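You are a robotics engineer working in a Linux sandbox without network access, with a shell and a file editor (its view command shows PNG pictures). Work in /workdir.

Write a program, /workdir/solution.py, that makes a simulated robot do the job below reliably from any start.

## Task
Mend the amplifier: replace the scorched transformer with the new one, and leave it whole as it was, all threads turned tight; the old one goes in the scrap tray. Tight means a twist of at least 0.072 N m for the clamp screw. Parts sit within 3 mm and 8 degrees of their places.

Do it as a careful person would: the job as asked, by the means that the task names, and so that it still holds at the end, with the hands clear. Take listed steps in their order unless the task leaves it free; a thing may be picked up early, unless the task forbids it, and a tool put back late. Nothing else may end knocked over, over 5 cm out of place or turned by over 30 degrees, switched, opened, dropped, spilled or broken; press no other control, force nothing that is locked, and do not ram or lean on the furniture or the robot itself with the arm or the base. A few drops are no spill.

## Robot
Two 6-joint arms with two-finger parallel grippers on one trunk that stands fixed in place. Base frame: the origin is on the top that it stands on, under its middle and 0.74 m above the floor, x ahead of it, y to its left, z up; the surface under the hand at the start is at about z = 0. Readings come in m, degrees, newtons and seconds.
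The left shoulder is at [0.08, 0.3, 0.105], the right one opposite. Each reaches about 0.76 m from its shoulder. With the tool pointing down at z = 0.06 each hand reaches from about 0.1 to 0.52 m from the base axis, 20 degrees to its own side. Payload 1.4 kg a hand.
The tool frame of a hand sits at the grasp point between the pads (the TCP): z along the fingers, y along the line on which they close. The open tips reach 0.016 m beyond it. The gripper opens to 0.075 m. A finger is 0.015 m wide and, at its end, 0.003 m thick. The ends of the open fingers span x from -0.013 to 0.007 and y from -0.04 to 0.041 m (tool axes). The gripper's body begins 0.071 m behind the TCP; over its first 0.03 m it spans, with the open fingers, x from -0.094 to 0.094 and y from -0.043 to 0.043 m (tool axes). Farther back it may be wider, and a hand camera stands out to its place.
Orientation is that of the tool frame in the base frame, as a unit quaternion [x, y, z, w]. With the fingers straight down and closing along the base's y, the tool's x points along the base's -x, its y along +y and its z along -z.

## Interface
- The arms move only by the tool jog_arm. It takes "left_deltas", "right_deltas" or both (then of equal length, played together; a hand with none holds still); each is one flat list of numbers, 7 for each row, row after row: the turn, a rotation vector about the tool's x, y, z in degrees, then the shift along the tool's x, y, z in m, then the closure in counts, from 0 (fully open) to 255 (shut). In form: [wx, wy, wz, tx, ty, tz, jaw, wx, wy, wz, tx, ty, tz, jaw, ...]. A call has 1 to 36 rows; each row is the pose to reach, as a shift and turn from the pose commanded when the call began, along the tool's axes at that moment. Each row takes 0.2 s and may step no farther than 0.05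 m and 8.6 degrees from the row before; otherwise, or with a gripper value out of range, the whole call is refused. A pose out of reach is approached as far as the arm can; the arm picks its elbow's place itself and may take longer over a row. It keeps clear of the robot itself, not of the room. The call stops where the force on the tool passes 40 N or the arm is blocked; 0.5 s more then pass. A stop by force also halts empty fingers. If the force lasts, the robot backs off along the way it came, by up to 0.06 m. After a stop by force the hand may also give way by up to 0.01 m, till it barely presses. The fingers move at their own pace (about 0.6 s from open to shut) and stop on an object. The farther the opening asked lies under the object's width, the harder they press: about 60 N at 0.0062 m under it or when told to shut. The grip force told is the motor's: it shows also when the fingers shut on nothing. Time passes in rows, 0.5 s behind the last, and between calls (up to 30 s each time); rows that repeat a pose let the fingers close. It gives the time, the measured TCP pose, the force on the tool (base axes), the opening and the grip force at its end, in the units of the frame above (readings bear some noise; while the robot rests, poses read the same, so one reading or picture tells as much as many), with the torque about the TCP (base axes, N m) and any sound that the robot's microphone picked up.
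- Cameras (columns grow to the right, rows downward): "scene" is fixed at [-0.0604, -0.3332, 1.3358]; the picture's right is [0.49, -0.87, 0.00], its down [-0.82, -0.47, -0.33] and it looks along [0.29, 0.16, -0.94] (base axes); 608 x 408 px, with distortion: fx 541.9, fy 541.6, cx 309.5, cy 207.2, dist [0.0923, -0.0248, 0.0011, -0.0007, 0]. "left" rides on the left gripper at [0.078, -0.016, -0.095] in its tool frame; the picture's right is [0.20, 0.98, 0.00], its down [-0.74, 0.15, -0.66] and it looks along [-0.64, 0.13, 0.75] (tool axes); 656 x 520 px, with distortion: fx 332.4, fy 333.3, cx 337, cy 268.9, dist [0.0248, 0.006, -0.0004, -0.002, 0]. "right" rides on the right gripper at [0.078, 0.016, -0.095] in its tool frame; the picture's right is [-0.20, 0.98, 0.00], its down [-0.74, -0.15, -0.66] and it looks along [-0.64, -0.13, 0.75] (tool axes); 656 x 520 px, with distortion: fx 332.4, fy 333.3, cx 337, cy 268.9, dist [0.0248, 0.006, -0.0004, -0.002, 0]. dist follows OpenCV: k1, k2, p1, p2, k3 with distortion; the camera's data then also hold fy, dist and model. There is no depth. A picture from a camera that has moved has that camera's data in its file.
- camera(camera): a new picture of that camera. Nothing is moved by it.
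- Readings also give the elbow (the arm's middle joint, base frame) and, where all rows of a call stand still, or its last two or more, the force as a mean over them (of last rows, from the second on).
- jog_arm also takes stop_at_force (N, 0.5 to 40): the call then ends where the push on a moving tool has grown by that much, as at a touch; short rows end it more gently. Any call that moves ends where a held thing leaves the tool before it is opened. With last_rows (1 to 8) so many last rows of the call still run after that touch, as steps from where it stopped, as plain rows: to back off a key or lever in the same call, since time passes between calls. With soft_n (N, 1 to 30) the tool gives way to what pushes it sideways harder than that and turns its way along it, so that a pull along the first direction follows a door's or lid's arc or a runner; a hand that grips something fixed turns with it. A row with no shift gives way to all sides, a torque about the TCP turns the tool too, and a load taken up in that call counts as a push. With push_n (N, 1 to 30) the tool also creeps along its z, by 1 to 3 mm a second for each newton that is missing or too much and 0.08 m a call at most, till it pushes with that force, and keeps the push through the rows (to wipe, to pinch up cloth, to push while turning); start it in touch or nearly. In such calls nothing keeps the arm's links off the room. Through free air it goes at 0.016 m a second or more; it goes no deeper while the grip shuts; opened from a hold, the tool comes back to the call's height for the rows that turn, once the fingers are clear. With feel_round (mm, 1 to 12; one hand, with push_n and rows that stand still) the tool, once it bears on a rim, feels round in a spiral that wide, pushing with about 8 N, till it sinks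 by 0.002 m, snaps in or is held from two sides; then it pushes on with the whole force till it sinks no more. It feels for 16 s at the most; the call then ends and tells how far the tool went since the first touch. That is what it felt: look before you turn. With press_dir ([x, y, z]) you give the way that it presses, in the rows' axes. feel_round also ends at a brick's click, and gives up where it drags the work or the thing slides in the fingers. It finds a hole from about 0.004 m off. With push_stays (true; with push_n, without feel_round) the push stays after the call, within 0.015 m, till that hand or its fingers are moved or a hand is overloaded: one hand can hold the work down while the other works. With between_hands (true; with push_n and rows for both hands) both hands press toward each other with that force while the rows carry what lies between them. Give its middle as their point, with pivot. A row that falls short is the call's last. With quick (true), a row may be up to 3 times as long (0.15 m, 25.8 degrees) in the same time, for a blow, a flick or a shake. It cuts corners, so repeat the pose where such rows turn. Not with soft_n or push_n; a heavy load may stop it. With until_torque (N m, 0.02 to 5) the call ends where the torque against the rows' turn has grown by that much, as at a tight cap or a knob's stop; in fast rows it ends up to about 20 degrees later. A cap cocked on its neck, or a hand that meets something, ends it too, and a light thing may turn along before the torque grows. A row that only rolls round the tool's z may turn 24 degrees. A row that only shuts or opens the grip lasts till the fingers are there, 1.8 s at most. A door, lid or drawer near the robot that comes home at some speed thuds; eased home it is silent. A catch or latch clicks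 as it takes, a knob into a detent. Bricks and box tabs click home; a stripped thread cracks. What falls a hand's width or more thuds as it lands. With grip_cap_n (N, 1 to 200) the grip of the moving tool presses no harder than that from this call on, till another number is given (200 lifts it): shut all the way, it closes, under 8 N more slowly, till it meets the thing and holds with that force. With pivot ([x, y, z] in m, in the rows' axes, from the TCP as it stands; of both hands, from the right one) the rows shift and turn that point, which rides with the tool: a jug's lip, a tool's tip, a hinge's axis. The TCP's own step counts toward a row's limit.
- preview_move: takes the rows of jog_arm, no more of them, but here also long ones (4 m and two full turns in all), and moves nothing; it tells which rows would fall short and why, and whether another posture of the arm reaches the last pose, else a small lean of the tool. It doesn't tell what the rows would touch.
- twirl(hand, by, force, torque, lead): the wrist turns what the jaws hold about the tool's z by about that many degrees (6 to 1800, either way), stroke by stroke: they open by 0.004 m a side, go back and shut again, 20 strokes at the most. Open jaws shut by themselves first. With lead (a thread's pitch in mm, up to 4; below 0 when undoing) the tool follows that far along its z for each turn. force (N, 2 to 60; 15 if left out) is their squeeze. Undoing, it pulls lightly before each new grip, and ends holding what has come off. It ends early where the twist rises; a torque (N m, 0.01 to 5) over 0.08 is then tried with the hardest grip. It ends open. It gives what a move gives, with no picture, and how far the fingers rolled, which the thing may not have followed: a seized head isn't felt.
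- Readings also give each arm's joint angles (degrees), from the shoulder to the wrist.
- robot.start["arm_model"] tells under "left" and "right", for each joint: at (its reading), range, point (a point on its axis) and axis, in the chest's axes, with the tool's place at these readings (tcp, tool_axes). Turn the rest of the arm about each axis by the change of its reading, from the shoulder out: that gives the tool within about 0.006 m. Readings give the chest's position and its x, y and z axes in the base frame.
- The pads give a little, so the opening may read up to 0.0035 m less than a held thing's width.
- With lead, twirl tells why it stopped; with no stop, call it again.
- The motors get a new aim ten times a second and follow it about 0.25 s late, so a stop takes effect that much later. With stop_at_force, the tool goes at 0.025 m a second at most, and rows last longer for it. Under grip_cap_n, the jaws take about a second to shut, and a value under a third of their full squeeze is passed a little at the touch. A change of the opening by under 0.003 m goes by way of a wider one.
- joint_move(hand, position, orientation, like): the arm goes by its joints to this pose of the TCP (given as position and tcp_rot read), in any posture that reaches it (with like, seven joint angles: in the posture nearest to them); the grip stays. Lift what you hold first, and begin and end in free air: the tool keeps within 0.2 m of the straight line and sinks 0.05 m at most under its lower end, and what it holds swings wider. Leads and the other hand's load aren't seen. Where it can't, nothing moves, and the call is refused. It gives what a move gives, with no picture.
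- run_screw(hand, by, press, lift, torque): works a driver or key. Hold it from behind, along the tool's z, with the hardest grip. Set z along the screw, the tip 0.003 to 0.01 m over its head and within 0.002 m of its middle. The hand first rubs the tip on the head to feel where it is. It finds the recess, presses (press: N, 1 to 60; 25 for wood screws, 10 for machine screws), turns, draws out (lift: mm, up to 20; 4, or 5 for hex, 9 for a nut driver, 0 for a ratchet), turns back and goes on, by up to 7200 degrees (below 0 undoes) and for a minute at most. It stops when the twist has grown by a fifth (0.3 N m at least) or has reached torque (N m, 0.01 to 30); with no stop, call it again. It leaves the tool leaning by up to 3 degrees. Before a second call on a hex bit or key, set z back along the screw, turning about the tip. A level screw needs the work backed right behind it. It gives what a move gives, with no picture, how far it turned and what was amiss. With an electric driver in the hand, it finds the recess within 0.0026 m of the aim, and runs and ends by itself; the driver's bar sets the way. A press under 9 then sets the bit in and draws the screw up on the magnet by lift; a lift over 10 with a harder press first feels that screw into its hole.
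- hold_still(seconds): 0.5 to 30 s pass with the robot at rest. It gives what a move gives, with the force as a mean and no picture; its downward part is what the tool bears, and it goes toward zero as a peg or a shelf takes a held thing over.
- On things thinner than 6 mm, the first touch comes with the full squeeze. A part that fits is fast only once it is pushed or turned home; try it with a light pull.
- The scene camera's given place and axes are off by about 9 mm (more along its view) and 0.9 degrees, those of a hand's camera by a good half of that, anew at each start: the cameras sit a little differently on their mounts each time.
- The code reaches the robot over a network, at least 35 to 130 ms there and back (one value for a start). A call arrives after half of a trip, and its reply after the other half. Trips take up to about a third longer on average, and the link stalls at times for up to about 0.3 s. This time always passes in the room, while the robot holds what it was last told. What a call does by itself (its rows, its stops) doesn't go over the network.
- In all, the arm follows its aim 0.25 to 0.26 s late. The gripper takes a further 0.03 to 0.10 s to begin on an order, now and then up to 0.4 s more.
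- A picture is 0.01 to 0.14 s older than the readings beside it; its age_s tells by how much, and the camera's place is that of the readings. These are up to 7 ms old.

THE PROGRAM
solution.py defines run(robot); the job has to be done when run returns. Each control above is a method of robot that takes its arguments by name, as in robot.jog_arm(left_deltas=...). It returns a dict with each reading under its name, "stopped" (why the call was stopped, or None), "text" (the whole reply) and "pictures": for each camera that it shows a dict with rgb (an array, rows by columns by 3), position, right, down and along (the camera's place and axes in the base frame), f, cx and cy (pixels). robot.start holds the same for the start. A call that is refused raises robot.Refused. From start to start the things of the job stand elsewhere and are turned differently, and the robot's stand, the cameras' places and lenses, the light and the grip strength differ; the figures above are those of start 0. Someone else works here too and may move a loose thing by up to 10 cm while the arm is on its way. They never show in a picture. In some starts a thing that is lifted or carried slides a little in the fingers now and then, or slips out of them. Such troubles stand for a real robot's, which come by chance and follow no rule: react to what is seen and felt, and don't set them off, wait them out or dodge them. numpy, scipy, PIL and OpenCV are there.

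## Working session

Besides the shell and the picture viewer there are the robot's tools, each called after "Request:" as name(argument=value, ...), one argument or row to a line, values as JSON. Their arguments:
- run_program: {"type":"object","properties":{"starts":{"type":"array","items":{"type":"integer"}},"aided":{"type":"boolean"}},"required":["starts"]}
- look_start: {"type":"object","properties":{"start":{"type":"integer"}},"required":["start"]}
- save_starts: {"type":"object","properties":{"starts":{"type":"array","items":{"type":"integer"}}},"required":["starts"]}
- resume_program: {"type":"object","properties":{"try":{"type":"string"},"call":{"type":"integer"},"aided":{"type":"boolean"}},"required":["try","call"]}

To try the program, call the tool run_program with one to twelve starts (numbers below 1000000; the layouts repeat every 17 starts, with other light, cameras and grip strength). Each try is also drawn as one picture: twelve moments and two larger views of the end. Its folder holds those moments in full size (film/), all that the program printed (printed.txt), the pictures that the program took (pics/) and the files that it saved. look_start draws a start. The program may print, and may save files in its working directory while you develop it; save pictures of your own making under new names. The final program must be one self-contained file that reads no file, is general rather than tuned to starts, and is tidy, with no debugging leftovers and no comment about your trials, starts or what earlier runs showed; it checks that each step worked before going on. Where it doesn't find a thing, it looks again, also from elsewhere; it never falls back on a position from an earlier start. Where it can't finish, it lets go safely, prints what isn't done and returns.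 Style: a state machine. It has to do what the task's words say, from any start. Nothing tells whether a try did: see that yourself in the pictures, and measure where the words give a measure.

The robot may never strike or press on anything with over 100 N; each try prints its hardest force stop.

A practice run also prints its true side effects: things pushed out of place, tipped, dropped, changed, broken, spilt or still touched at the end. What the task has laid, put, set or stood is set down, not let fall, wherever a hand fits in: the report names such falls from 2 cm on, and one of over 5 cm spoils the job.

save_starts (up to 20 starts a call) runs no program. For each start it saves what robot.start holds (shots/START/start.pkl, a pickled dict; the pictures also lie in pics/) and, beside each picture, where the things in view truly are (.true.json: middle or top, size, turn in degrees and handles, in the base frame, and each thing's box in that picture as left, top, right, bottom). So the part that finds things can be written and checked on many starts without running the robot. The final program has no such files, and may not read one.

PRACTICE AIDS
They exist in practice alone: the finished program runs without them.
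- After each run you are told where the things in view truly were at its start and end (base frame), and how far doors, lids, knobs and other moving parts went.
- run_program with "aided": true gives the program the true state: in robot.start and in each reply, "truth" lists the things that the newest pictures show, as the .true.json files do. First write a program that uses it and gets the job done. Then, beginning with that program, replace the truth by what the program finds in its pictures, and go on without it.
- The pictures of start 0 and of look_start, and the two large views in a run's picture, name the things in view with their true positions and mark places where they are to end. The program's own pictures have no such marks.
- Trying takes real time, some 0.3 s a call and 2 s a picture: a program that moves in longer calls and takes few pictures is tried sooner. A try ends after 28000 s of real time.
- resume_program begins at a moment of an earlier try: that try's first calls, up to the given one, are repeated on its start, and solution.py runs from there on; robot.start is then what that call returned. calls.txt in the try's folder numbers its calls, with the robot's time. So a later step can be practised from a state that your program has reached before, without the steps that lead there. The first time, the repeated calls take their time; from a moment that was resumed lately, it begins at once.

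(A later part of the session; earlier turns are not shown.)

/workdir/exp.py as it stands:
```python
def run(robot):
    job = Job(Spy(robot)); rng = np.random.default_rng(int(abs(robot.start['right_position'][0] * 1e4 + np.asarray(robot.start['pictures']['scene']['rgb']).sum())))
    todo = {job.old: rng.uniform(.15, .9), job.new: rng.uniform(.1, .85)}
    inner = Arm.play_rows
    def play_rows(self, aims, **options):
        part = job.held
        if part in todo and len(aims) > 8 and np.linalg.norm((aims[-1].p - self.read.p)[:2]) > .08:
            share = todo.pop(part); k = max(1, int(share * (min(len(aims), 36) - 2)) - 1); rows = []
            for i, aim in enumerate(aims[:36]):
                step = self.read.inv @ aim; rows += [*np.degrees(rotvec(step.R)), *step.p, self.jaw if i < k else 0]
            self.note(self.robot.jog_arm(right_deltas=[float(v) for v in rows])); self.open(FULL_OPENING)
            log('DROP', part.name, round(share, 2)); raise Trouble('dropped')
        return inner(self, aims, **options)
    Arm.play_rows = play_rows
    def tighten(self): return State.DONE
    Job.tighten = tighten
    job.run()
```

```bash
cd /workdir && sed -n 1,330p job.py
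```

```text
# --------------------------------------------------------------------------- the job

CLEAR_HEIGHT = 0.09
HOP_HEIGHT = 0.064
GENTLE = 15
PARKED_DISC = level([-0.062, -0.042, DISC_ON_DECK])
HEAD_WIDTH = 7.6 * MM
HEAD_OPENING = 18 * MM
LEAD = 0.8 * MM
THREAD = 5 * 360 * DEG
TIGHT = 0.072
MOST_VISITS = 7

# Where to look from: the hand's distance and bearing from the shoulder, and how far it is turned aside.
LOOKOUTS = [(distance, bearing * DEG, turn * DEG) for turn in (0, 70, -70)
            for distance, bearing in ((0.21, 15), (0.35, 56), (0.26, -25), (0.21, 55), (0.33, 15), (0.35, -20))]


class State(Enum):
    PREPARE = "get the hands ready"
    SURVEY = "find the parts"
    LOOSEN = "undo the clamp screw"
    LIFT_DISC = "lift the clamp disc off"
    PARK_DISC = "lay the clamp disc aside"
    LIFT_OLD = "lift the scorched transformer out"
    SCRAP_OLD = "lay the scorched transformer in the scrap tray"
    LIFT_NEW = "pick up the new transformer"
    SEAT_NEW = "plug the new transformer in"
    RETAKE_DISC = "pick the clamp disc up again"
    SEAT_DISC = "put the clamp disc back"
    TIGHTEN = "turn the clamp screw tight"
    DONE = "done"


class Job:
    """The state machine. Each state is a method that checks its own result and names the next state.

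    A state that runs into trouble is entered anew, after a search for whatever went missing.
    """

    def __init__(self, robot):
        self.robot, self.arm = robot, Arm(robot, "right")
        self.amplifier, self.tray, self.disc = Amplifier(), Tray(), Disc()
        self.old, self.new = Transformer("scorched transformer", True), Transformer("new transformer", False)
        self.part, self.in_hand, self.taken_from, self.failed_grasps = None, None, None, []
        self.tip = TIP
        self.screwed_in, self.last_twist = THREAD, 0.0

    def run(self, state=State.PREPARE):
        visits = dict.fromkeys(State, 0)
        while state is not State.DONE and visits[state] < MOST_VISITS:
            visits[state] += 1
            try:
                self.recover()
                state = getattr(self, state.name.lower())()
            except (Trouble, self.robot.Refused) as trouble:
                print(f"While trying to {state.value}: {trouble}.")
        self.withdraw()
        if visits[State.TIGHTEN] and state in (State.LOOSEN, State.LIFT_DISC):
            state = State.SEAT_DISC
        left = list(State)[list(State).index(state):-1]
        print("Not done: " + "; ".join(step.value for step in left) + "." if left else "The amplifier is mended.")

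    def recover(self):
        if self.part and not self.held:
            self.part.place, self.part.lost, self.part = self.arm.pose @ self.in_hand, True, None
        for thing in (self.amplifier, self.tray, self.new, self.old, self.disc):
            if thing.lost and thing.place:
                self.find(thing)

    # ---- states

    def prepare(self):
        self.clear_left_hand()
        picture = Picture(self.robot.start["pictures"]["right"])
        for lookout in LOOKOUTS:
            if self.arm.find_mount(picture):
                return State.SURVEY
            self.travel(self.lookout(*lookout))
            picture = self.arm.take_picture()
        raise Trouble("the fingers don't show in the hand's camera")

    def survey(self):
        self.find(self.amplifier, self.tray, self.new)
        for height, turn in ((0.13, -30), (0.12, 35), (0.10, 0)):
            self.disc.place, self.old.place = self.disc_seat(), self.ring_seat()
            self.arm.swing(self.over_post(height, turn * DEG))
            self.see(self.amplifier)
        self.see(self.disc)
        self.touch_disc()
        return State.LOOSEN

    def loosen(self):
        """The first strokes need a hard grip; the rest, and one to spare, are made with a light one."""
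        self.come_over_screw()
        self.screwed_in = min(self.screwed_in, THREAD)
        for stroke in range(round(self.screwed_in / np.pi) + 1):
            self.stroke(180 * DEG, 52 if stroke < 2 else 20, stroke * np.pi)
        self.screwed_in = 0
        self.arm.move(self.arm.pose.raised(0.02))
        return State.LIFT_DISC

    def lift_disc(self):
        if self.held is not self.disc:
            if self.screwed_in and self.disc.sits_at(self.disc_seat()):
                return State.LOOSEN
            self.take(self.disc, self.amplifier.place @ PARKED_DISC)
            self.screwed_in = 360 * DEG
            self.arm.move(self.arm.pose.raised(14 * MM), pace=3 * MM, stop_at_force=GENTLE)
            self.look()
            if np.linalg.norm(self.disc.place.p - self.disc_seat().p) < 6 * MM:
                self.arm.move(self.hand_for(self.disc_seat()))
                self.let_go()
                raise Trouble("the screw still holds the disc")
        self.screwed_in = 0
        return State.SEAT_DISC if self.new.sits_at(self.ring_seat()) else State.PARK_DISC

    def park_disc(self):
        if self.held is not self.disc:
            return State.LIFT_DISC
        self.set_down(lambda: self.amplifier.place @ PARKED_DISC)
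        return State.LIFT_OLD

    def lift_old(self):
        if self.held is not self.old:
            self.find(self.tray)
            if self.in_tray(self.old.place):
                return State.LIFT_NEW
            self.take(self.old, lean=21)
        self.arm.move(self.arm.pose.raised(0.035), pace=5 * MM)
        return State.SCRAP_OLD

    def scrap_old(self):
        if self.held is not self.old:
            return State.LIFT_OLD
        spot = self.choose_tray_spot()
        self.set_down(lambda: self.tray.place @ spot, self.tray)
        return State.LIFT_NEW if self.in_tray(self.old.place) else State.LIFT_OLD

    def lift_new(self):
        if self.held is not self.new:
            self.find(self.new)
            if self.new.sits_at(self.ring_seat()):
                return State.RETAKE_DISC
            if self.choose_grasp(self.new, self.ring_seat()) is None:
                self.turn_round(self.new)
            self.take(self.new, self.ring_seat())
        self.arm.move(self.arm.pose.raised(0.035), pace=5 * MM)
        return State.SEAT_NEW

    def seat_new(self):
        if self.held is not self.new:
            return State.LIFT_NEW
        self.insert(self.ring_seat, rims=(24 * MM, 8 * MM))
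        return State.RETAKE_DISC

    def retake_disc(self):
        if self.held is not self.disc:
            if self.disc.sits_at(self.disc_seat()):
                return State.TIGHTEN
            self.take(self.disc, self.disc_seat())
        self.arm.move(self.arm.pose.raised(0.02), pace=5 * MM)
        return State.SEAT_DISC

    def seat_disc(self):
        if self.held is not self.disc:
            return State.RETAKE_DISC
        self.insert(self.disc_seat, rims=(6 * MM,))
        return State.TIGHTEN

    def tighten(self):
        """Turn until the twist stops two strokes running and a short plain one then ends on the twist asked for."""
        self.come_over_screw()
        resisted = 0
        while resisted < 3 and self.screwed_in < 2 * THREAD:
            angle, options = (-180, {"until_torque": 1.5 * TIGHT}) if resisted < 2 else (-50, {})
            resisted = resisted + 1 if self.stroke(angle * DEG, 52, THREAD - self.screwed_in, **options) else 0
        if not THREAD < self.screwed_in < 2 * THREAD:
            print("The screw's thread has not caught right.")
            return State.LOOSEN
        self.arm.move(self.arm.pose.raised(0.02))
        self.see(self.amplifier, self.disc)
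        if not self.disc.sits_at(self.disc_seat()):
            raise Trouble("the disc doesn't sit right")
        print(f"The clamp screw went in by {self.screwed_in / (2 * np.pi):.2f} turns, to {self.last_twist:.2f} N m.")
        return State.DONE

    # ---- places

    def ring_seat(self):
        return self.amplifier.place.raised(DECK)

    def disc_seat(self):
        return self.amplifier.place.raised(DISC_TOP)

    def over_post(self, height, turn=0.0):
        post = self.amplifier.place.p
        return hand_down(post + height * UP, self.arm.kinematics.bearing(post) + turn)

    def lookout(self, distance, bearing, turn=0.0):
        shoulder = self.arm.kinematics.points[0] * [1, 1, 0]
        return hand_down(shoulder + rot(bearing * UP) @ [distance, 0, 0.15], bearing + turn)

    def in_tray(self, place):
        points = (self.tray.place.inv @ place)(self.old.hull)
        return (np.abs(points[:, :2]) < TRAY[1, :2] * MM).all() and points[:, 2].min() < TRAY_FLOOR + 12 * MM

    # ---- looking

    @property
    def held(self):
        return self.part if self.arm.held_width else None

    @property
    def lying(self):
        return [part for part in (self.disc, self.old, self.new) if part.place and part is not self.held]

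    def look(self, *wanted):
        """Take a picture and bring the beliefs up to date. Gives those wanted things that it doesn't show."""
        picture = self.arm.take_picture()
        if self.held:
            fit = self.held.track_held(picture, self.arm.pose @ self.in_hand)
            self.in_hand = self.arm.pose.inv @ fit.pose if fit else self.in_hand
            picture.hide((self.arm.mount.inv @ self.in_hand)(self.held.hull))
        self.arm.hide_fingers(picture)
        for thing in dict.fromkeys([self.amplifier, *wanted]):
            covers = [] if thing in self.lying else [part.place(part.hull) for part in self.lying if not part.lost]
            view = picture.without(covers)
            fit = thing.place and thing.track(view, try_twice=thing in wanted)
            if thing in wanted:
                fit = fit or thing.search(view)
                thing.lost = fit is None
            if fit and thing is self.amplifier:
                self.arm.learn(picture, fit)
                thing.place, picture.camera = self.arm.gauge, self.arm.pose @ self.arm.mount
            elif fit:
                thing.believe(fit.pose, picture.camera.p)
        if self.held:
            self.held.place = self.arm.pose @ self.in_hand
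        return [thing for thing in wanted if thing.lost]

    def see(self, *things):
        """Look at things that should be in view and should not have moved."""
        before = [thing.place for thing in things]
        for thing in self.look(*things):
            raise Trouble(f"the {thing.name} is not to be seen")
        for thing, place in zip(things, before):
            if np.linalg.norm(thing.place.p - place.p) > 0.025:
                raise Trouble(f"the {thing.name} has moved")

    def find(self, *things):
        """Look for things from over their believed places, and then from all over the bench."""
        lookouts = []
        for place in [thing.place for thing in things if thing.place]:
            distance = np.linalg.norm((place.p - self.arm.kinematics.points[0])[:2])
            lookouts.append((np.clip(distance - 0.05, 0.18, 0.4), self.arm.kinematics.bearing(place.p)))
        for lookout in lookouts + LOOKOUTS:
            self.travel(self.lookout(*lookout))
            things = self.look(*things)
            if not things:
                return
        things[0].search_range += 0.1
        raise Trouble(f"the {things[0].name} is nowhere to be seen")

    # ---- planning

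    def comfort(self, hand, part):
        """1 where the hand has ample room at this pose: in its joints, from the amplifier and from other parts."""
        fingers = np.array(finger_corners(part.opening))
        edges = np.linspace(fingers[:, 1:], fingers[:, :-1], 6).reshape(-1, 3)
        points = hand(np.vstack([edges, CAMERA_BODY]))
        gap = min(self.amplifier.gap(points), *(other.gap(points) for other in self.lying if other is not part))
        return min(1, gap / (5 * MM), self.arm.room(hand) / (10 * DEG), self.arm.room(hand.raised(0.035)) / (5 * DEG))

    def choose_grasp(self, part, goal=None, lean=0):
        """The grasp that best suits both the part's place and its goal; None if none will do.

        Off the amplifier, the hand had better not jut out beyond the part, where something may stand upright.
        Nor should it come again in a way that has just failed.
        """
        choices = []
        for grasp, awkwardness in part.grasps(lean):
            comfort = min(self.comfort(place @ grasp, part) for place in (part.place, goal or part.place))
            for failed in self.failed_grasps:
                awkwardness += 0.3 * np.cos(heading_of(grasp) - heading_of(failed)) ** 2
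            if part.place.p[2] < DECK - 4 * MM:
                jut = (((part.place @ grasp)(HAND_BODY) - part.place.p) @ [1, 0, -0.5]).max()
                awkwardness += 12 * max(jut - 0.05, 0)
            if comfort > 0.2:
                choices.append((comfort - awkwardness, grasp))
        return max(choices, key=lambda choice: choice[0])[1] if choices else None

    def choose_tray_spot(self):
        """How the held transformer is to touch down, in the tray's frame: tilted only if the reach asks it.

        Other things being equal, the near part is best, since the camera then keeps more of the tray in view.
        """
        tips = self.in_hand.inv(np.vstack([finger[1:5] for finger in finger_corners(FULL_OPENING)]))
        bearing = self.arm.kinematics.bearing(self.tray.place.p) - self.tray.place.yaw
        choices = []
        for tilt in np.arange(0, 13, 3) * DEG:
            for turn in np.arange(-45, 46, 15) * DEG:
                turned = rot((bearing + turn) * UP) @ rot([0, -tilt, 0]) @ rot(-heading_of(self.in_hand.inv) * UP)
                points = np.vstack([self.old.hull, tips]) @ turned.T
                for x, y in np.mgrid[-36:37:12, -60:61:12].reshape(2, -1).T * MM:
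                    margin = (TRAY[1, :2] * MM - np.abs(points[:, :2] + [x, y])).min()
                    if margin > 10 * MM:
                        spot = Pose([x, y, TRAY_FLOOR - points[:, 2].min()], turned)
                        comfort = self.comfort(self.tray.place @ spot @ self.in_hand.inv, self.old)
                        awkwardness = tilt + 0.1 * abs(turn) + 0.5 * (x * np.cos(bearing) + y * np.sin(bearing))
                        if comfort > 0.3:
                            choices.append((comfort + 30 * min(margin, 0.025) - awkwardness, spot))
            if max([worth for worth, _ in choices], default=0) > 1.2:
                break
        if not choices:
            raise Trouble("the tray is out of reach")
        return max(choices, key=lambda choice: choice[0])[1]

    # ---- moving

    def hand_for(self, place):
        """The hand's pose that has the held part at this place, tipped about its foot if the reach asks it."""
        foot = self.in_hand(self.part.hull[:, 2].min() * UP)
        return self.arm.within_reach(place @ self.in_hand.inv, foot)

    def height(self):
        """How far over the bench the lowest point of the hand or its load is."""
        here = self.arm.pose
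```

```bash
cd /workdir && sed -n 331,700p job.py
```

```text
        return (here @ self.in_hand)(self.held.hull)[:, 2].min() if self.held else here.p[2] - TIP

    def travel(self, goal):
        """Go, high enough to clear everything, to over this pose. Near the post, the disc need only hop."""
        here = self.arm.pose
        hop = self.held is self.disc and np.linalg.norm((here.p - self.amplifier.place.p)[:2]) < 0.09
        rise = (HOP_HEIGHT if hop else CLEAR_HEIGHT) - self.height()
        if rise > 3 * MM:
            self.arm.move(self.arm.within_reach(here.raised(rise)), pace=0.005 if hop else 0.02)
        self.arm.swing(goal.raised(max(0, here.p[2] + rise - goal.p[2])))

    def settle(self, goal, tolerance, *watched):
        """Bring the hand to a pose that is worked out anew from each picture, more leniently with each try."""
        for leniency in (1, 1.2, 1.5, 1.8, 2.1, 2.5):
            self.arm.move(goal(), pace=8 * MM, rests=1, stop_at_force=GENTLE)
            self.see(*watched)
            miss = goal().minus(self.arm.pose) / leniency
            if (np.abs(miss[:3]) < tolerance).all() and np.linalg.norm(miss[3:]) < 2.5 * DEG:
                return
        raise Trouble("the hand doesn't get where it should")

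    def take(self, part, goal=None, lean=0):
        grasp = self.choose_grasp(part, goal, lean)
        if grasp is None:
            part.lost = True
            raise Trouble(f"there is no way to take the {part.name}")
        self.travel(part.place @ grasp)
        self.arm.open(part.opening)
        self.see(part)
        if self.comfort(part.place @ grasp, part) <= 0:
            raise Trouble(f"the {part.name} has moved")
        self.failed_grasps.append(grasp)
        self.settle(lambda: part.place.raised(part.depth + 10 * MM) @ grasp, 3 * MM, part)
        self.settle(lambda: part.place @ grasp, part.grasp_slack, part)
        self.part, self.in_hand, self.taken_from = part, self.arm.pose.inv @ part.place, part.place
        if not self.arm.shut(part.squeeze, part.width):
            self.let_go()
            raise Trouble(f"the fingers missed the {part.name}")
        self.failed_grasps.clear()
        self.look()

    def let_go(self):
        part, self.part = self.part, None
        self.arm.open(min(FULL_OPENING, part.width + 12 * MM))
        self.arm.move(self.arm.within_reach(self.arm.pose.raised(part.depth + 15 * MM)), pace=0.01)

    def set_down(self, place, *watched):
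        part = self.held
        self.travel(self.hand_for(place()))
        self.see(*watched)
        self.settle(lambda: self.hand_for(place().raised(0.033 if watched else 0.02)), 4 * MM, *watched)
        self.settle(lambda: self.hand_for(place().raised(-1.5 * MM)), (3 * MM, 3 * MM, 6 * MM))
        self.let_go()
        self.see(part)

    def turn_round(self, part):
        """Set a transformer down again, turned so that one grasp suits both it and its seat."""
        for turn in (60, -60, 100, -100):
            turned = level(part.place.p, part.place.yaw + turn * DEG)
            if self.choose_grasp(part, turned):
                self.take(part, turned)
                self.set_down(lambda: turned)
                return

    def insert(self, seat, rims):
        """Lower the held part past the rims that it could catch on, at these heights, and press it home."""
        part = self.held
        self.travel(self.hand_for(seat()))
        self.see(self.amplifier)
        if not all(self.pass_rim(seat, rim) for rim in rims):
            self.arm.move(self.hand_for(seat().raised(rims[0] + 8 * MM)), pace=5 * MM)
            if self.comfort(seat() @ self.in_hand.inv, part) < 0.3:
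                self.set_down(lambda: self.taken_from)
            raise Trouble(f"the {part.name} doesn't go in")
        self.arm.move(self.hand_for(seat().raised(-2 * MM)), pace=2 * MM, rests=2, stop_at_force=GENTLE)
        self.let_go()
        self.see(self.amplifier, part)
        if not part.sits_at(seat()):
            raise Trouble(f"the {part.name} doesn't sit right")

    def pass_rim(self, seat, rim):
        """Line the part up and lower it lightly: at first straight, then circling. Tells whether it got past."""
        for radius in (0, 3 * MM, 3 * MM):
            self.settle(lambda: self.hand_for(seat().raised(rim + 3.5 * MM)), (0.7 * MM, 0.7 * MM, 2 * MM),
                        self.amplifier)
            way = helix(radius, rim + 0.5 * MM, rim - 4.5 * MM)[::1 if radius else 3]
            self.arm.follow([self.hand_for(seat() @ Pose(point)) for point in way], stop_at_force=GENTLE)
            self.see(self.amplifier)
            if self.held.place.p[2] < seat().p[2] + rim - 2.3 * MM:
                return True
        return False

    def clear_left_hand(self):
        """Draw the idle hand back and aside, away from the tray."""
        now = self.robot.hold_still(seconds=0.5)
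        goal = np.add(self.robot.start["left_position"], [-0.06, 0.12, 0.02])
        shift = Rotation.from_quat(now["left_tcp_rot"]).inv().apply(goal - now["left_position"])
        self.robot.jog_arm(left_deltas=[float(v) for k in range(1, 7) for v in (0, 0, 0, *shift * k / 6, 0)])

    def withdraw(self):
        """Put back whatever is still held, or else lower it till it touches, and take the hand away."""
        with suppress(Trouble, self.robot.Refused):
            if self.held:
                self.set_down(lambda: self.taken_from)
        with suppress(Trouble, self.robot.Refused):
            if self.held:
                self.arm.move(self.arm.pose.raised(-self.height()), pace=5 * MM, stop_at_force=GENTLE)
                self.let_go()
            self.arm.open(min(FULL_OPENING, self.arm.opening + 10 * MM))
            self.travel(self.lookout(0.25, 0))

    # ---- the screw

    def at_screw(self, gap, turn=0.0):
        """The hand's pose with its tips this far over the disc."""
        return self.over_post(DISC_TOP + self.tip + gap, turn)

    def touch_disc(self):
        """Rest the tips on the disc, to learn how far they reach."""
        self.arm.open(0.03)
        self.settle(lambda: self.at_screw(8 * MM), 1 * MM, self.amplifier)
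        self.arm.move(self.at_screw(-4 * MM), pace=2 * MM, rests=2, stop_at_force=GENTLE)
        self.see(self.amplifier)
        reach = self.arm.pose.p[2] - DISC_TOP
        self.arm.move(self.at_screw(10 * MM))
        if abs(reach - TIP) > 3 * MM:
            raise Trouble("the disc is not at the height at which it was seen")
        self.tip = reach

    def come_over_screw(self):
        if np.linalg.norm(self.at_screw(0).minus(self.arm.pose)[:2]) > 0.01:
            self.travel(self.at_screw(0))
            self.see(self.amplifier)
        self.arm.open(HEAD_OPENING)
        self.settle(lambda: self.at_screw(12 * MM), 2 * MM, self.amplifier)

    def roll(self):
        """How far the hand is turned from its middle position over the screw."""
        return wrap(heading_of(self.arm.pose) - heading_of(self.at_screw(0)))

    def stroke(self, angle, squeeze, backed_out, **options):
        """Take the screw's head and turn it by this angle about the vertical. Tells whether it resisted.

        The farther the screw is backed out, the farther the fingertips can stay off the disc.
        """
        gap, start = 0.8 * MM + LEAD * np.clip(backed_out / (2 * np.pi), 0, 2), -angle / 2
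        height = max(gap + 2.2 * MM, self.arm.pose.p[2] - self.at_screw(0).p[2])
        self.arm.follow([self.at_screw(height, turn) for turn in np.linspace(self.roll(), start, 10)], quick=True)
        self.see(self.amplifier)
        self.settle(lambda: self.at_screw(gap, start), (1.5 * MM, 1.5 * MM, 0.6 * MM), self.amplifier)
        if not self.arm.shut(squeeze, HEAD_WIDTH):
            self.arm.open(HEAD_OPENING)
            raise Trouble("the fingers missed the screw's head")
        turns = np.linspace(0, angle, round(abs(angle) / (7.5 * DEG)) + 1)[1:]
        stopped = self.arm.follow([self.at_screw(gap + LEAD * turn / (2 * np.pi), start + turn) for turn in turns],
                                  **options)
        self.screwed_in -= self.roll() - start
        self.last_twist = self.arm.twist
        resisted = (stopped if options else self.last_twist > TIGHT) and self.arm.opening > HEAD_WIDTH - 2 * MM
        self.arm.open(HEAD_OPENING)
        return resisted


def run(robot):
    Job(robot).run()
```

```bash
cd /workdir && cp exp.py bak/exp_drop.py && cat core.py shapes.py things.py arm.py job.py > solution.py && python -c "import solution" && awk 'length>120' solution.py | wc -l && mkdir -p bak/v049 && cp core.py shapes.py things.py arm.py job.py solution.py bak/v049/ && cat ev && cat devlib.py && cat dv.py && cat rp.py
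```

```text
0
#!/bin/sh
# events of a run
grep -E "^==|TROUBLE|^DROP|^grasp|SEARCH|^spot|REFUSED|thud" runs/$1/log.txt | sed -E 's/^ L([0-9]+) tip [^]]*\]/L\1/; s/  +/ /g; s/\[ /[/g; s/ call ([0-9]+) .*/ \1/; s/amp [0-9]+\/[0-9]+ \[[^]]*\] \|//' | awk '/^==/{printf "%s ", $0; next} {print}' | cut -c1-${2:-240}


import pickle, os, json, time, sys, traceback
np.set_printoptions(precision=1, suppress=True, linewidth=220)
LOGF = open('log.txt', 'w')
def log(*a): print(*a, file=LOGF, flush=True)
SC = np.array([1e3]*3+[57.296]*3)
def P6(p): return None if p is None else np.r_[p.p*1e3, p.tilt/DEG, p.yaw/DEG]
class Spy:
    def __init__(self, robot, calls=0):
        self.r, self.calls, self.start, self.Refused, self.truth = robot, calls, robot.start, robot.Refused, None
    def __getattr__(self, name):
        def f(**kw):
            self.calls += 1
            try: r = getattr(self.r, name)(**kw)
            except self.Refused as e:
                log(self.calls, 'REFUSED', e); raise
            self.truth = r.get('truth', self.truth); self.last = r
            if name != 'camera':
                d = kw.get('right_deltas', [0]*7); o = {k: v for k, v in kw.items() if 'deltas' not in k and k != 'press_dir'}
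                log(f"  {self.calls} t{r['time_s']:.0f} rows {len(d)//7} {o or ''} F", np.array(r.get('right_mean force', r['right_ft_force'])), 'Tz', r['right_torque'][2], 'w', round(r['right_width']*1e3,1), r['right_gripper_force'], (r['stopped'] or '')[:70], *[l for l in r['text'].split('\n') if any(w in l.lower() for w in ('sound', 'click', 'thud', 'crack', 'heard'))])
            return r
        return f
def pack(v):
    if isinstance(v, Pose): return ('P', v.p, v.R)
    if isinstance(v, Thing): return ('T', v.name)
    return ('V', [] if isinstance(v, list) else v)
NAMES = ('amplifier', 'tray', 'disc', 'old', 'new')
def dump(job, name):
    d = dict(calls=job.robot.calls, arm={k: pack(getattr(job.arm, k)) for k in ('state','doubt','jaw','held_width','q','play','mount')},
             job={k: pack(v) for k, v in job.__dict__.items() if k not in NAMES + ('robot', 'arm')}, places={k: pack(getattr(job, k).place) for k in NAMES},
             start={k: v for k, v in job.robot.start.items()})
    pickle.dump(d, open(name, 'wb'))
def undump(robot, path):
    d = pickle.load(open(path, 'rb')); spy = Spy(robot, d['calls']); spy.start = d['start']; job = Job(spy)
    un = lambda v: Pose(v[1], v[2]) if v[0] == 'P' else [getattr(job, k) for k in NAMES if getattr(job, k).name == v[1]][0] if v[0] == 'T' else v[1]
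    for k, v in d['arm'].items(): setattr(job.arm, k, un(v))
    for k, v in d['job'].items(): setattr(job, k, un(v))
    if hasattr(job, 'strokes_in'): job.screwed_in = min(job.strokes_in, 10) * np.pi
    for k, v in d['places'].items(): getattr(job, k).place = un(v)
    job.arm.note(spy.hold_still(seconds=.5)); return job
def wrapm(cls, name, after):
    inner = getattr(cls, name)
    def f(self, *a, **k):
        r = inner(self, *a, **k); after(self, r, *a); return r
    setattr(cls, name, f)
def wrap_state(st):
    inner = getattr(Job, st.name.lower())
    def f(self):
        log('==', st.name, 'call', self.robot.calls, time.strftime('%H:%M:%S')); dump(self, f'job_{self.robot.calls}.pkl')
        if STOP_AT == st.name: return State.DONE
        try: return inner(self)
        except Trouble as e:
            log('!! TROUBLE', e, [f'{x.name}:{x.lineno}' for x in traceback.extract_tb(e.__traceback__)][1:]); raise
    setattr(Job, st.name.lower(), f)
STOP_AT = None
for st in list(State)[:-1]: wrap_state(st)
NOTES, PICS = [], []
wrapm(Arm, 'take_picture', lambda s, r: PICS.append(r))
wrapm(Thing, 'track', lambda s, r, p: NOTES.append(f"{s.name[:3]} {r.hits}/{r.shown} {r.pose.minus(s.place)*SC}" if r else s.name[:3]+' -'))
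wrapm(Part, 'track_held', lambda s, r, p, g, *a: NOTES.append(f"{s.name[:3]} {r.hits}/{r.shown} {r.pose.minus(g)*SC}" if r else s.name[:3]+' -'))
wrapm(Thing, 'search', lambda s, r, p: NOTES.append(f"SEARCH {s.name[:3]} " + (f"{r.hits}/{r.shown} {P6(r.pose)}" if r else '-')))
wrapm(Arm, 'find_mount', lambda s, r, p: log('mount', r, s.mount.p*1e3))
wrapm(Job, 'choose_grasp', lambda s, r, *a: log('grasp', r and (round(np.degrees(np.arctan2(-r.R[0,1], r.R[1,1]))), round(180-r.tilt/DEG))))
wrapm(Job, 'choose_tray_spot', lambda s, r: log('spot', P6(r), round(s.comfort(s.tray.place@r@s.in_hand.inv, s.old),2)))
wrapm(Job, 'touch_disc', lambda s, r: log('TIP', round(s.tip*1e3,2), 'offsets', s.arm.state[:6]/DEG))
wrapm(Job, 'stroke', lambda s, r, w, *q: log('STROKE', round(w/DEG), r, round(s.screwed_in/DEG), [(t['name'][6:], t['centre'][2], t['yaw']) for t in (s.robot.truth or []) if 'clamp' in t['name']]))
def after_look(s, r, *wanted):
    p = PICS.pop(); A = s.amplifier.place or Pose()
    text = f" L{s.robot.calls} tip {(A.inv@s.arm.pose)([0,0,s.tip])*1e3} " + ' | '.join(NOTES); NOTES.clear()
    if s.held:
        text += f" HELD in {s.in_hand.p*1e3} at {P6(A.inv@s.held.place)}"
    for th in ([s.held] if s.held else []) + [w for w in wanted if isinstance(w, Part)]:
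        for t in s.robot.truth or []:
            if t['name'] == th.name: text += f" TRUE {np.array(t['centre'])*1e3} {t['tilt']} {t['yaw']}"
    log(text)
    pickle.dump(dict(focus=p.focus, centre=p.centre, dist=p.dist, hidden=cv2.imencode('.png', p.hidden)[1], cam=(p.camera.p,p.camera.R), hand=(s.arm.pose.p,s.arm.pose.R), chassis=(A.p,A.R), opening=s.arm.opening,
        places={k: pack(getattr(s, k).place) for k in NAMES}, held=s.held and s.held.name, truth=s.robot.truth, call=s.robot.calls), open(f'k{s.robot.calls:03d}.pkl','wb'))
def with_camera(self, c): self.camera = c; return self
Picture.with_camera = with_camera
wrapm(Job, 'look', after_look)
def run(robot):
    Job(Spy(robot)).run()
import pickle, glob, os, sys
exec(open('/workdir/core.py').read()); exec(open('/workdir/shapes.py').read()); exec(open('/workdir/things.py').read())
from mont import montage
np.set_printoptions(precision=2, suppress=True, linewidth=200)
SC = np.array([1e3]*3+[57.296]*3)
def kload(f):
    d=pickle.load(open(f,'rb')); p=Picture.__new__(Picture)
    p.rgb=d['rgb'] if 'rgb' in d else cv2.imread(f[:-4]+'.png')[::-1,::-1,::-1].copy()
    p.smooth=cv2.GaussianBlur(p.rgb.astype(np.float32),(0,0),.8); p.size=np.array(p.rgb.shape[1::-1])
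    p.focus,p.centre,p.dist,p.hidden=d['focus'],d['centre'],d['dist'],d['hidden']; p.camera=Pose(*d['cam']); p.hand=Pose(*d['hand']); p.chassis=Pose(*d['chassis']); p.opening=d['opening']; p.name=os.path.basename(f)[:-4]
    return p
def draw(pic,items,s=2.,box=None):
    im=(255*(pic.rgb[:,:,::-1]/255.)**.75).astype(np.uint8)
    im=cv2.resize(im,None,fx=s,fy=s,interpolation=cv2.INTER_CUBIC)
    cs,_=cv2.findContours(pic.hidden,cv2.RETR_LIST,1); cv2.drawContours(im,[(c*s).astype(int) for c in cs],-1,(0,255,255),1)
    for shp,pose in items:
        pose=pic.camera.inv@pose
        rows=shp(pose.inv.p).rows; hit,n,ok,seen=find_edges(pic,rows,pose,3)
        uv=pic.project(pose(rows[:,:3])); ok&=np.linalg.norm(hit-uv,axis=1)<1.2
        for p,o,z in zip(uv,ok,seen):
            if z: cv2.circle(im,tuple(int(round(v*16)) for v in (p+.5)*s-.5),20,(255,0,255) if o else (255,255,0),-1,cv2.LINE_AA,4)
    im=im[::-1,::-1]
    if box: im=im[int(box[1]*s):int(box[3]*s),int(box[0]*s):int(box[2]*s)]
    return im.copy()
def dims_ba(pics,poses,make,G,free,free_pose=True,it=6,reach=(5,4,3,3,3,3),prior=3.):
    G=dict(G); poses=list(poses)
    for k in range(it):
        sh=make(G)
        if free_pose: poses=[Fit([(p,p.camera)],sh,q,spread(.02,20*DEG),(reach[k],3)).pose for p,q in zip(pics,poses)]
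        A=np.eye(len(free))/prior**2; b=np.zeros(len(free)); tot=[]
        for p,q in zip(pics,poses):
            rel=p.camera.inv@q; eye=rel.inv.p; rows=sh(eye).rows
            hit,n,ok,seen=find_edges(p,rows,rel,reach[k])
            if ok.sum()<8: continue
            m,Jp=Fit._misses([(p,p.camera.inv,rows[ok,:3],hit[ok],n[ok])],q); w=1/(1+(m/1.)**2)**2
            Jd=[]
            for f in free:
                r2=make({**G,f:G[f]+1e-5})(eye).rows
                Jd.append((Fit._misses([(p,p.camera.inv,r2[ok,:3],hit[ok],n[ok])],q)[0]-m)*1e5 if len(r2)==len(rows) else 0*m)
            Jd=np.array(Jd).T
            if free_pose:
                P=Jp@np.linalg.solve(Jp.T@(Jp*w[:,None])+np.eye(6),(Jp*w[:,None]).T); Jd=Jd-P@Jd; m=m-P@m
            A+=Jd.T@(Jd*w[:,None]); b+=Jd.T@(w*m); tot+=list(m)
        d=-np.linalg.solve(A,b)
        for f,v in zip(free,d): G[f]+=v
        print(k,len(tot),'med',np.median(np.abs(tot)).round(3))
    print({f:(round(G[f],2),round(s,2)) for f,s in zip(free,np.sqrt(np.diag(np.linalg.inv(A))))})
    return G,poses
import json
def truth(n):
    T={}
    for c in ('scene','right','left'):
        d=json.load(open(f'/workdir/shots/{n}/pics/000_{c}.true.json'))
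        for t in (d if isinstance(d,list) else d['things']): T.setdefault(t['name'],t)
    return T
def layout(n):
    T={}
    for k in range(n%17,51,17):
        for a,b in truth(k).items(): T.setdefault(a,b)
    return T
def true_poses(n):
    T=layout(n); c=T['amplifier chassis']; C=level([*c['centre'][:2],0],c['yaw']*DEG)@level([-.035,-.008,0])
    t=T.get('new transformer'); N=level(np.array(t['centre'])-.015*UP,t['yaw']*DEG)@level([-.0095,0,0]) if t else None
    t=T['scrap tray']; return C,N,level([*t['centre'][:2],0],t['yaw']*DEG),T
def rload(run, call):
    d=pickle.load(open(f'/workdir/runs/{run}/k{call:03d}.pkl','rb')); cs=calls(run); f=sorted(glob.glob(f'/workdir/runs/{run}/pics/*_right.png'))[-len(cs):][cs.index(call)][:-4]
    p=Picture.__new__(Picture); p.rgb=cv2.imread(f+'.png')[:,:,::-1].copy(); p.json=json.load(open(f+'.json'))
    p.smooth=cv2.GaussianBlur(p.rgb.astype(np.float32),(0,0),.8); p.size=np.array(p.rgb.shape[1::-1])
    p.focus,p.centre,p.dist,p.hidden=d['focus'],d['centre'],d['dist'],cv2.imdecode(d['hidden'],0); p.camera=Pose(*d['cam']); p.hand=Pose(*d['hand']); p.chassis=Pose(*d['chassis']); p.opening=d['opening']; p.name=f'{run}:{call}'
    p.places={k:Pose(v[1],v[2]) if v[0]=='P' else None for k,v in d['places'].items()}; p.held=d['held']; p.truth={t['name']:t for t in d['truth'] or []}
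    return p
def calls(run): return sorted(int(os.path.basename(f)[1:-4]) for f in glob.glob(f'/workdir/runs/{run}/k*.pkl'))
TH=dict(amplifier=Amplifier(),tray=Tray(),disc=Disc(),old=Transformer('o',True),new=Transformer('n',False))
def show(run, cs, names=('amplifier','tray','disc','old','new'), cols=3, s=.7, box=None):
    ims=[]
    for c in cs:
        p=rload(run,c); ims.append(draw(p,[(TH[k].outline,p.places[k]) for k in names if p.places[k] is not None],s if s>1 else 1.,box))
    montage(ims,cols,'/workdir/view/a.png',min(s,1),[str(c) for c in cs])
import sys, json, glob, pickle, os
os.makedirs('/tmp/rp', exist_ok=True); os.chdir('/tmp/rp')
src = ''.join(open('/workdir/'+f).read() for f in ('core.py','shapes.py','things.py','arm.py','job.py','devlib.py'))
exec(src)
LOGF = sys.stdout
def picdata(f):
    d = json.load(open(f[:-4]+'.json')); d['rgb'] = cv2.imread(f)[:, :, ::-1].copy(); return d
class Fake:
    Refused = RuntimeError
    def __init__(s, run, start):
        s.start = start; fs = sorted(glob.glob(f'/workdir/runs/{run}/pics/*right.png'))
        cam = [int(l.split()[0]) for l in open(f'/workdir/runs/{run}/calls.txt') if 'camera' in l]
        s.pics = dict(zip(cam, fs[1:])); s.calls = 0; s.truth = None
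        read = Pose(start['right_position'], Rotation.from_quat(start['right_tcp_rot']).as_matrix())
        s.mount = read.inv @ Picture(start['pictures']['right']).camera
    def goto(s, job, call, width):
        s.calls = call; s.data = picdata(s.pics[call]); read = Picture(s.data).camera @ s.mount.inv
        K = job.arm.kinematics; q = K.inverse(read); ang = np.zeros(7); ang[K.joints] = np.degrees(q)
        job.arm.note({'right_position': read.p, 'right_tcp_rot': Rotation.from_matrix(read.R).as_quat(), 'right_width': width, 'right_torque': [0,0,0], 'right_joint angles': ang})
    def camera(s, camera): return {'pictures': {'right': s.data}}
def load(run, path):
    d = pickle.load(open(path, 'rb')); fake = Fake(run, d['start']); job = Job(fake)
    un = lambda v: Pose(v[1], v[2]) if v[0] == 'P' else [getattr(job, k) for k in NAMES if getattr(job, k).name == v[1]][0] if v[0] == 'T' else v[1]
    for k, v in d['arm'].items(): setattr(job.arm, k, un(v))
    for k, v in d['job'].items(): setattr(job, k, un(v))
    for k, v in d['places'].items(): getattr(job, k).place = un(v)
    return job, fake
```

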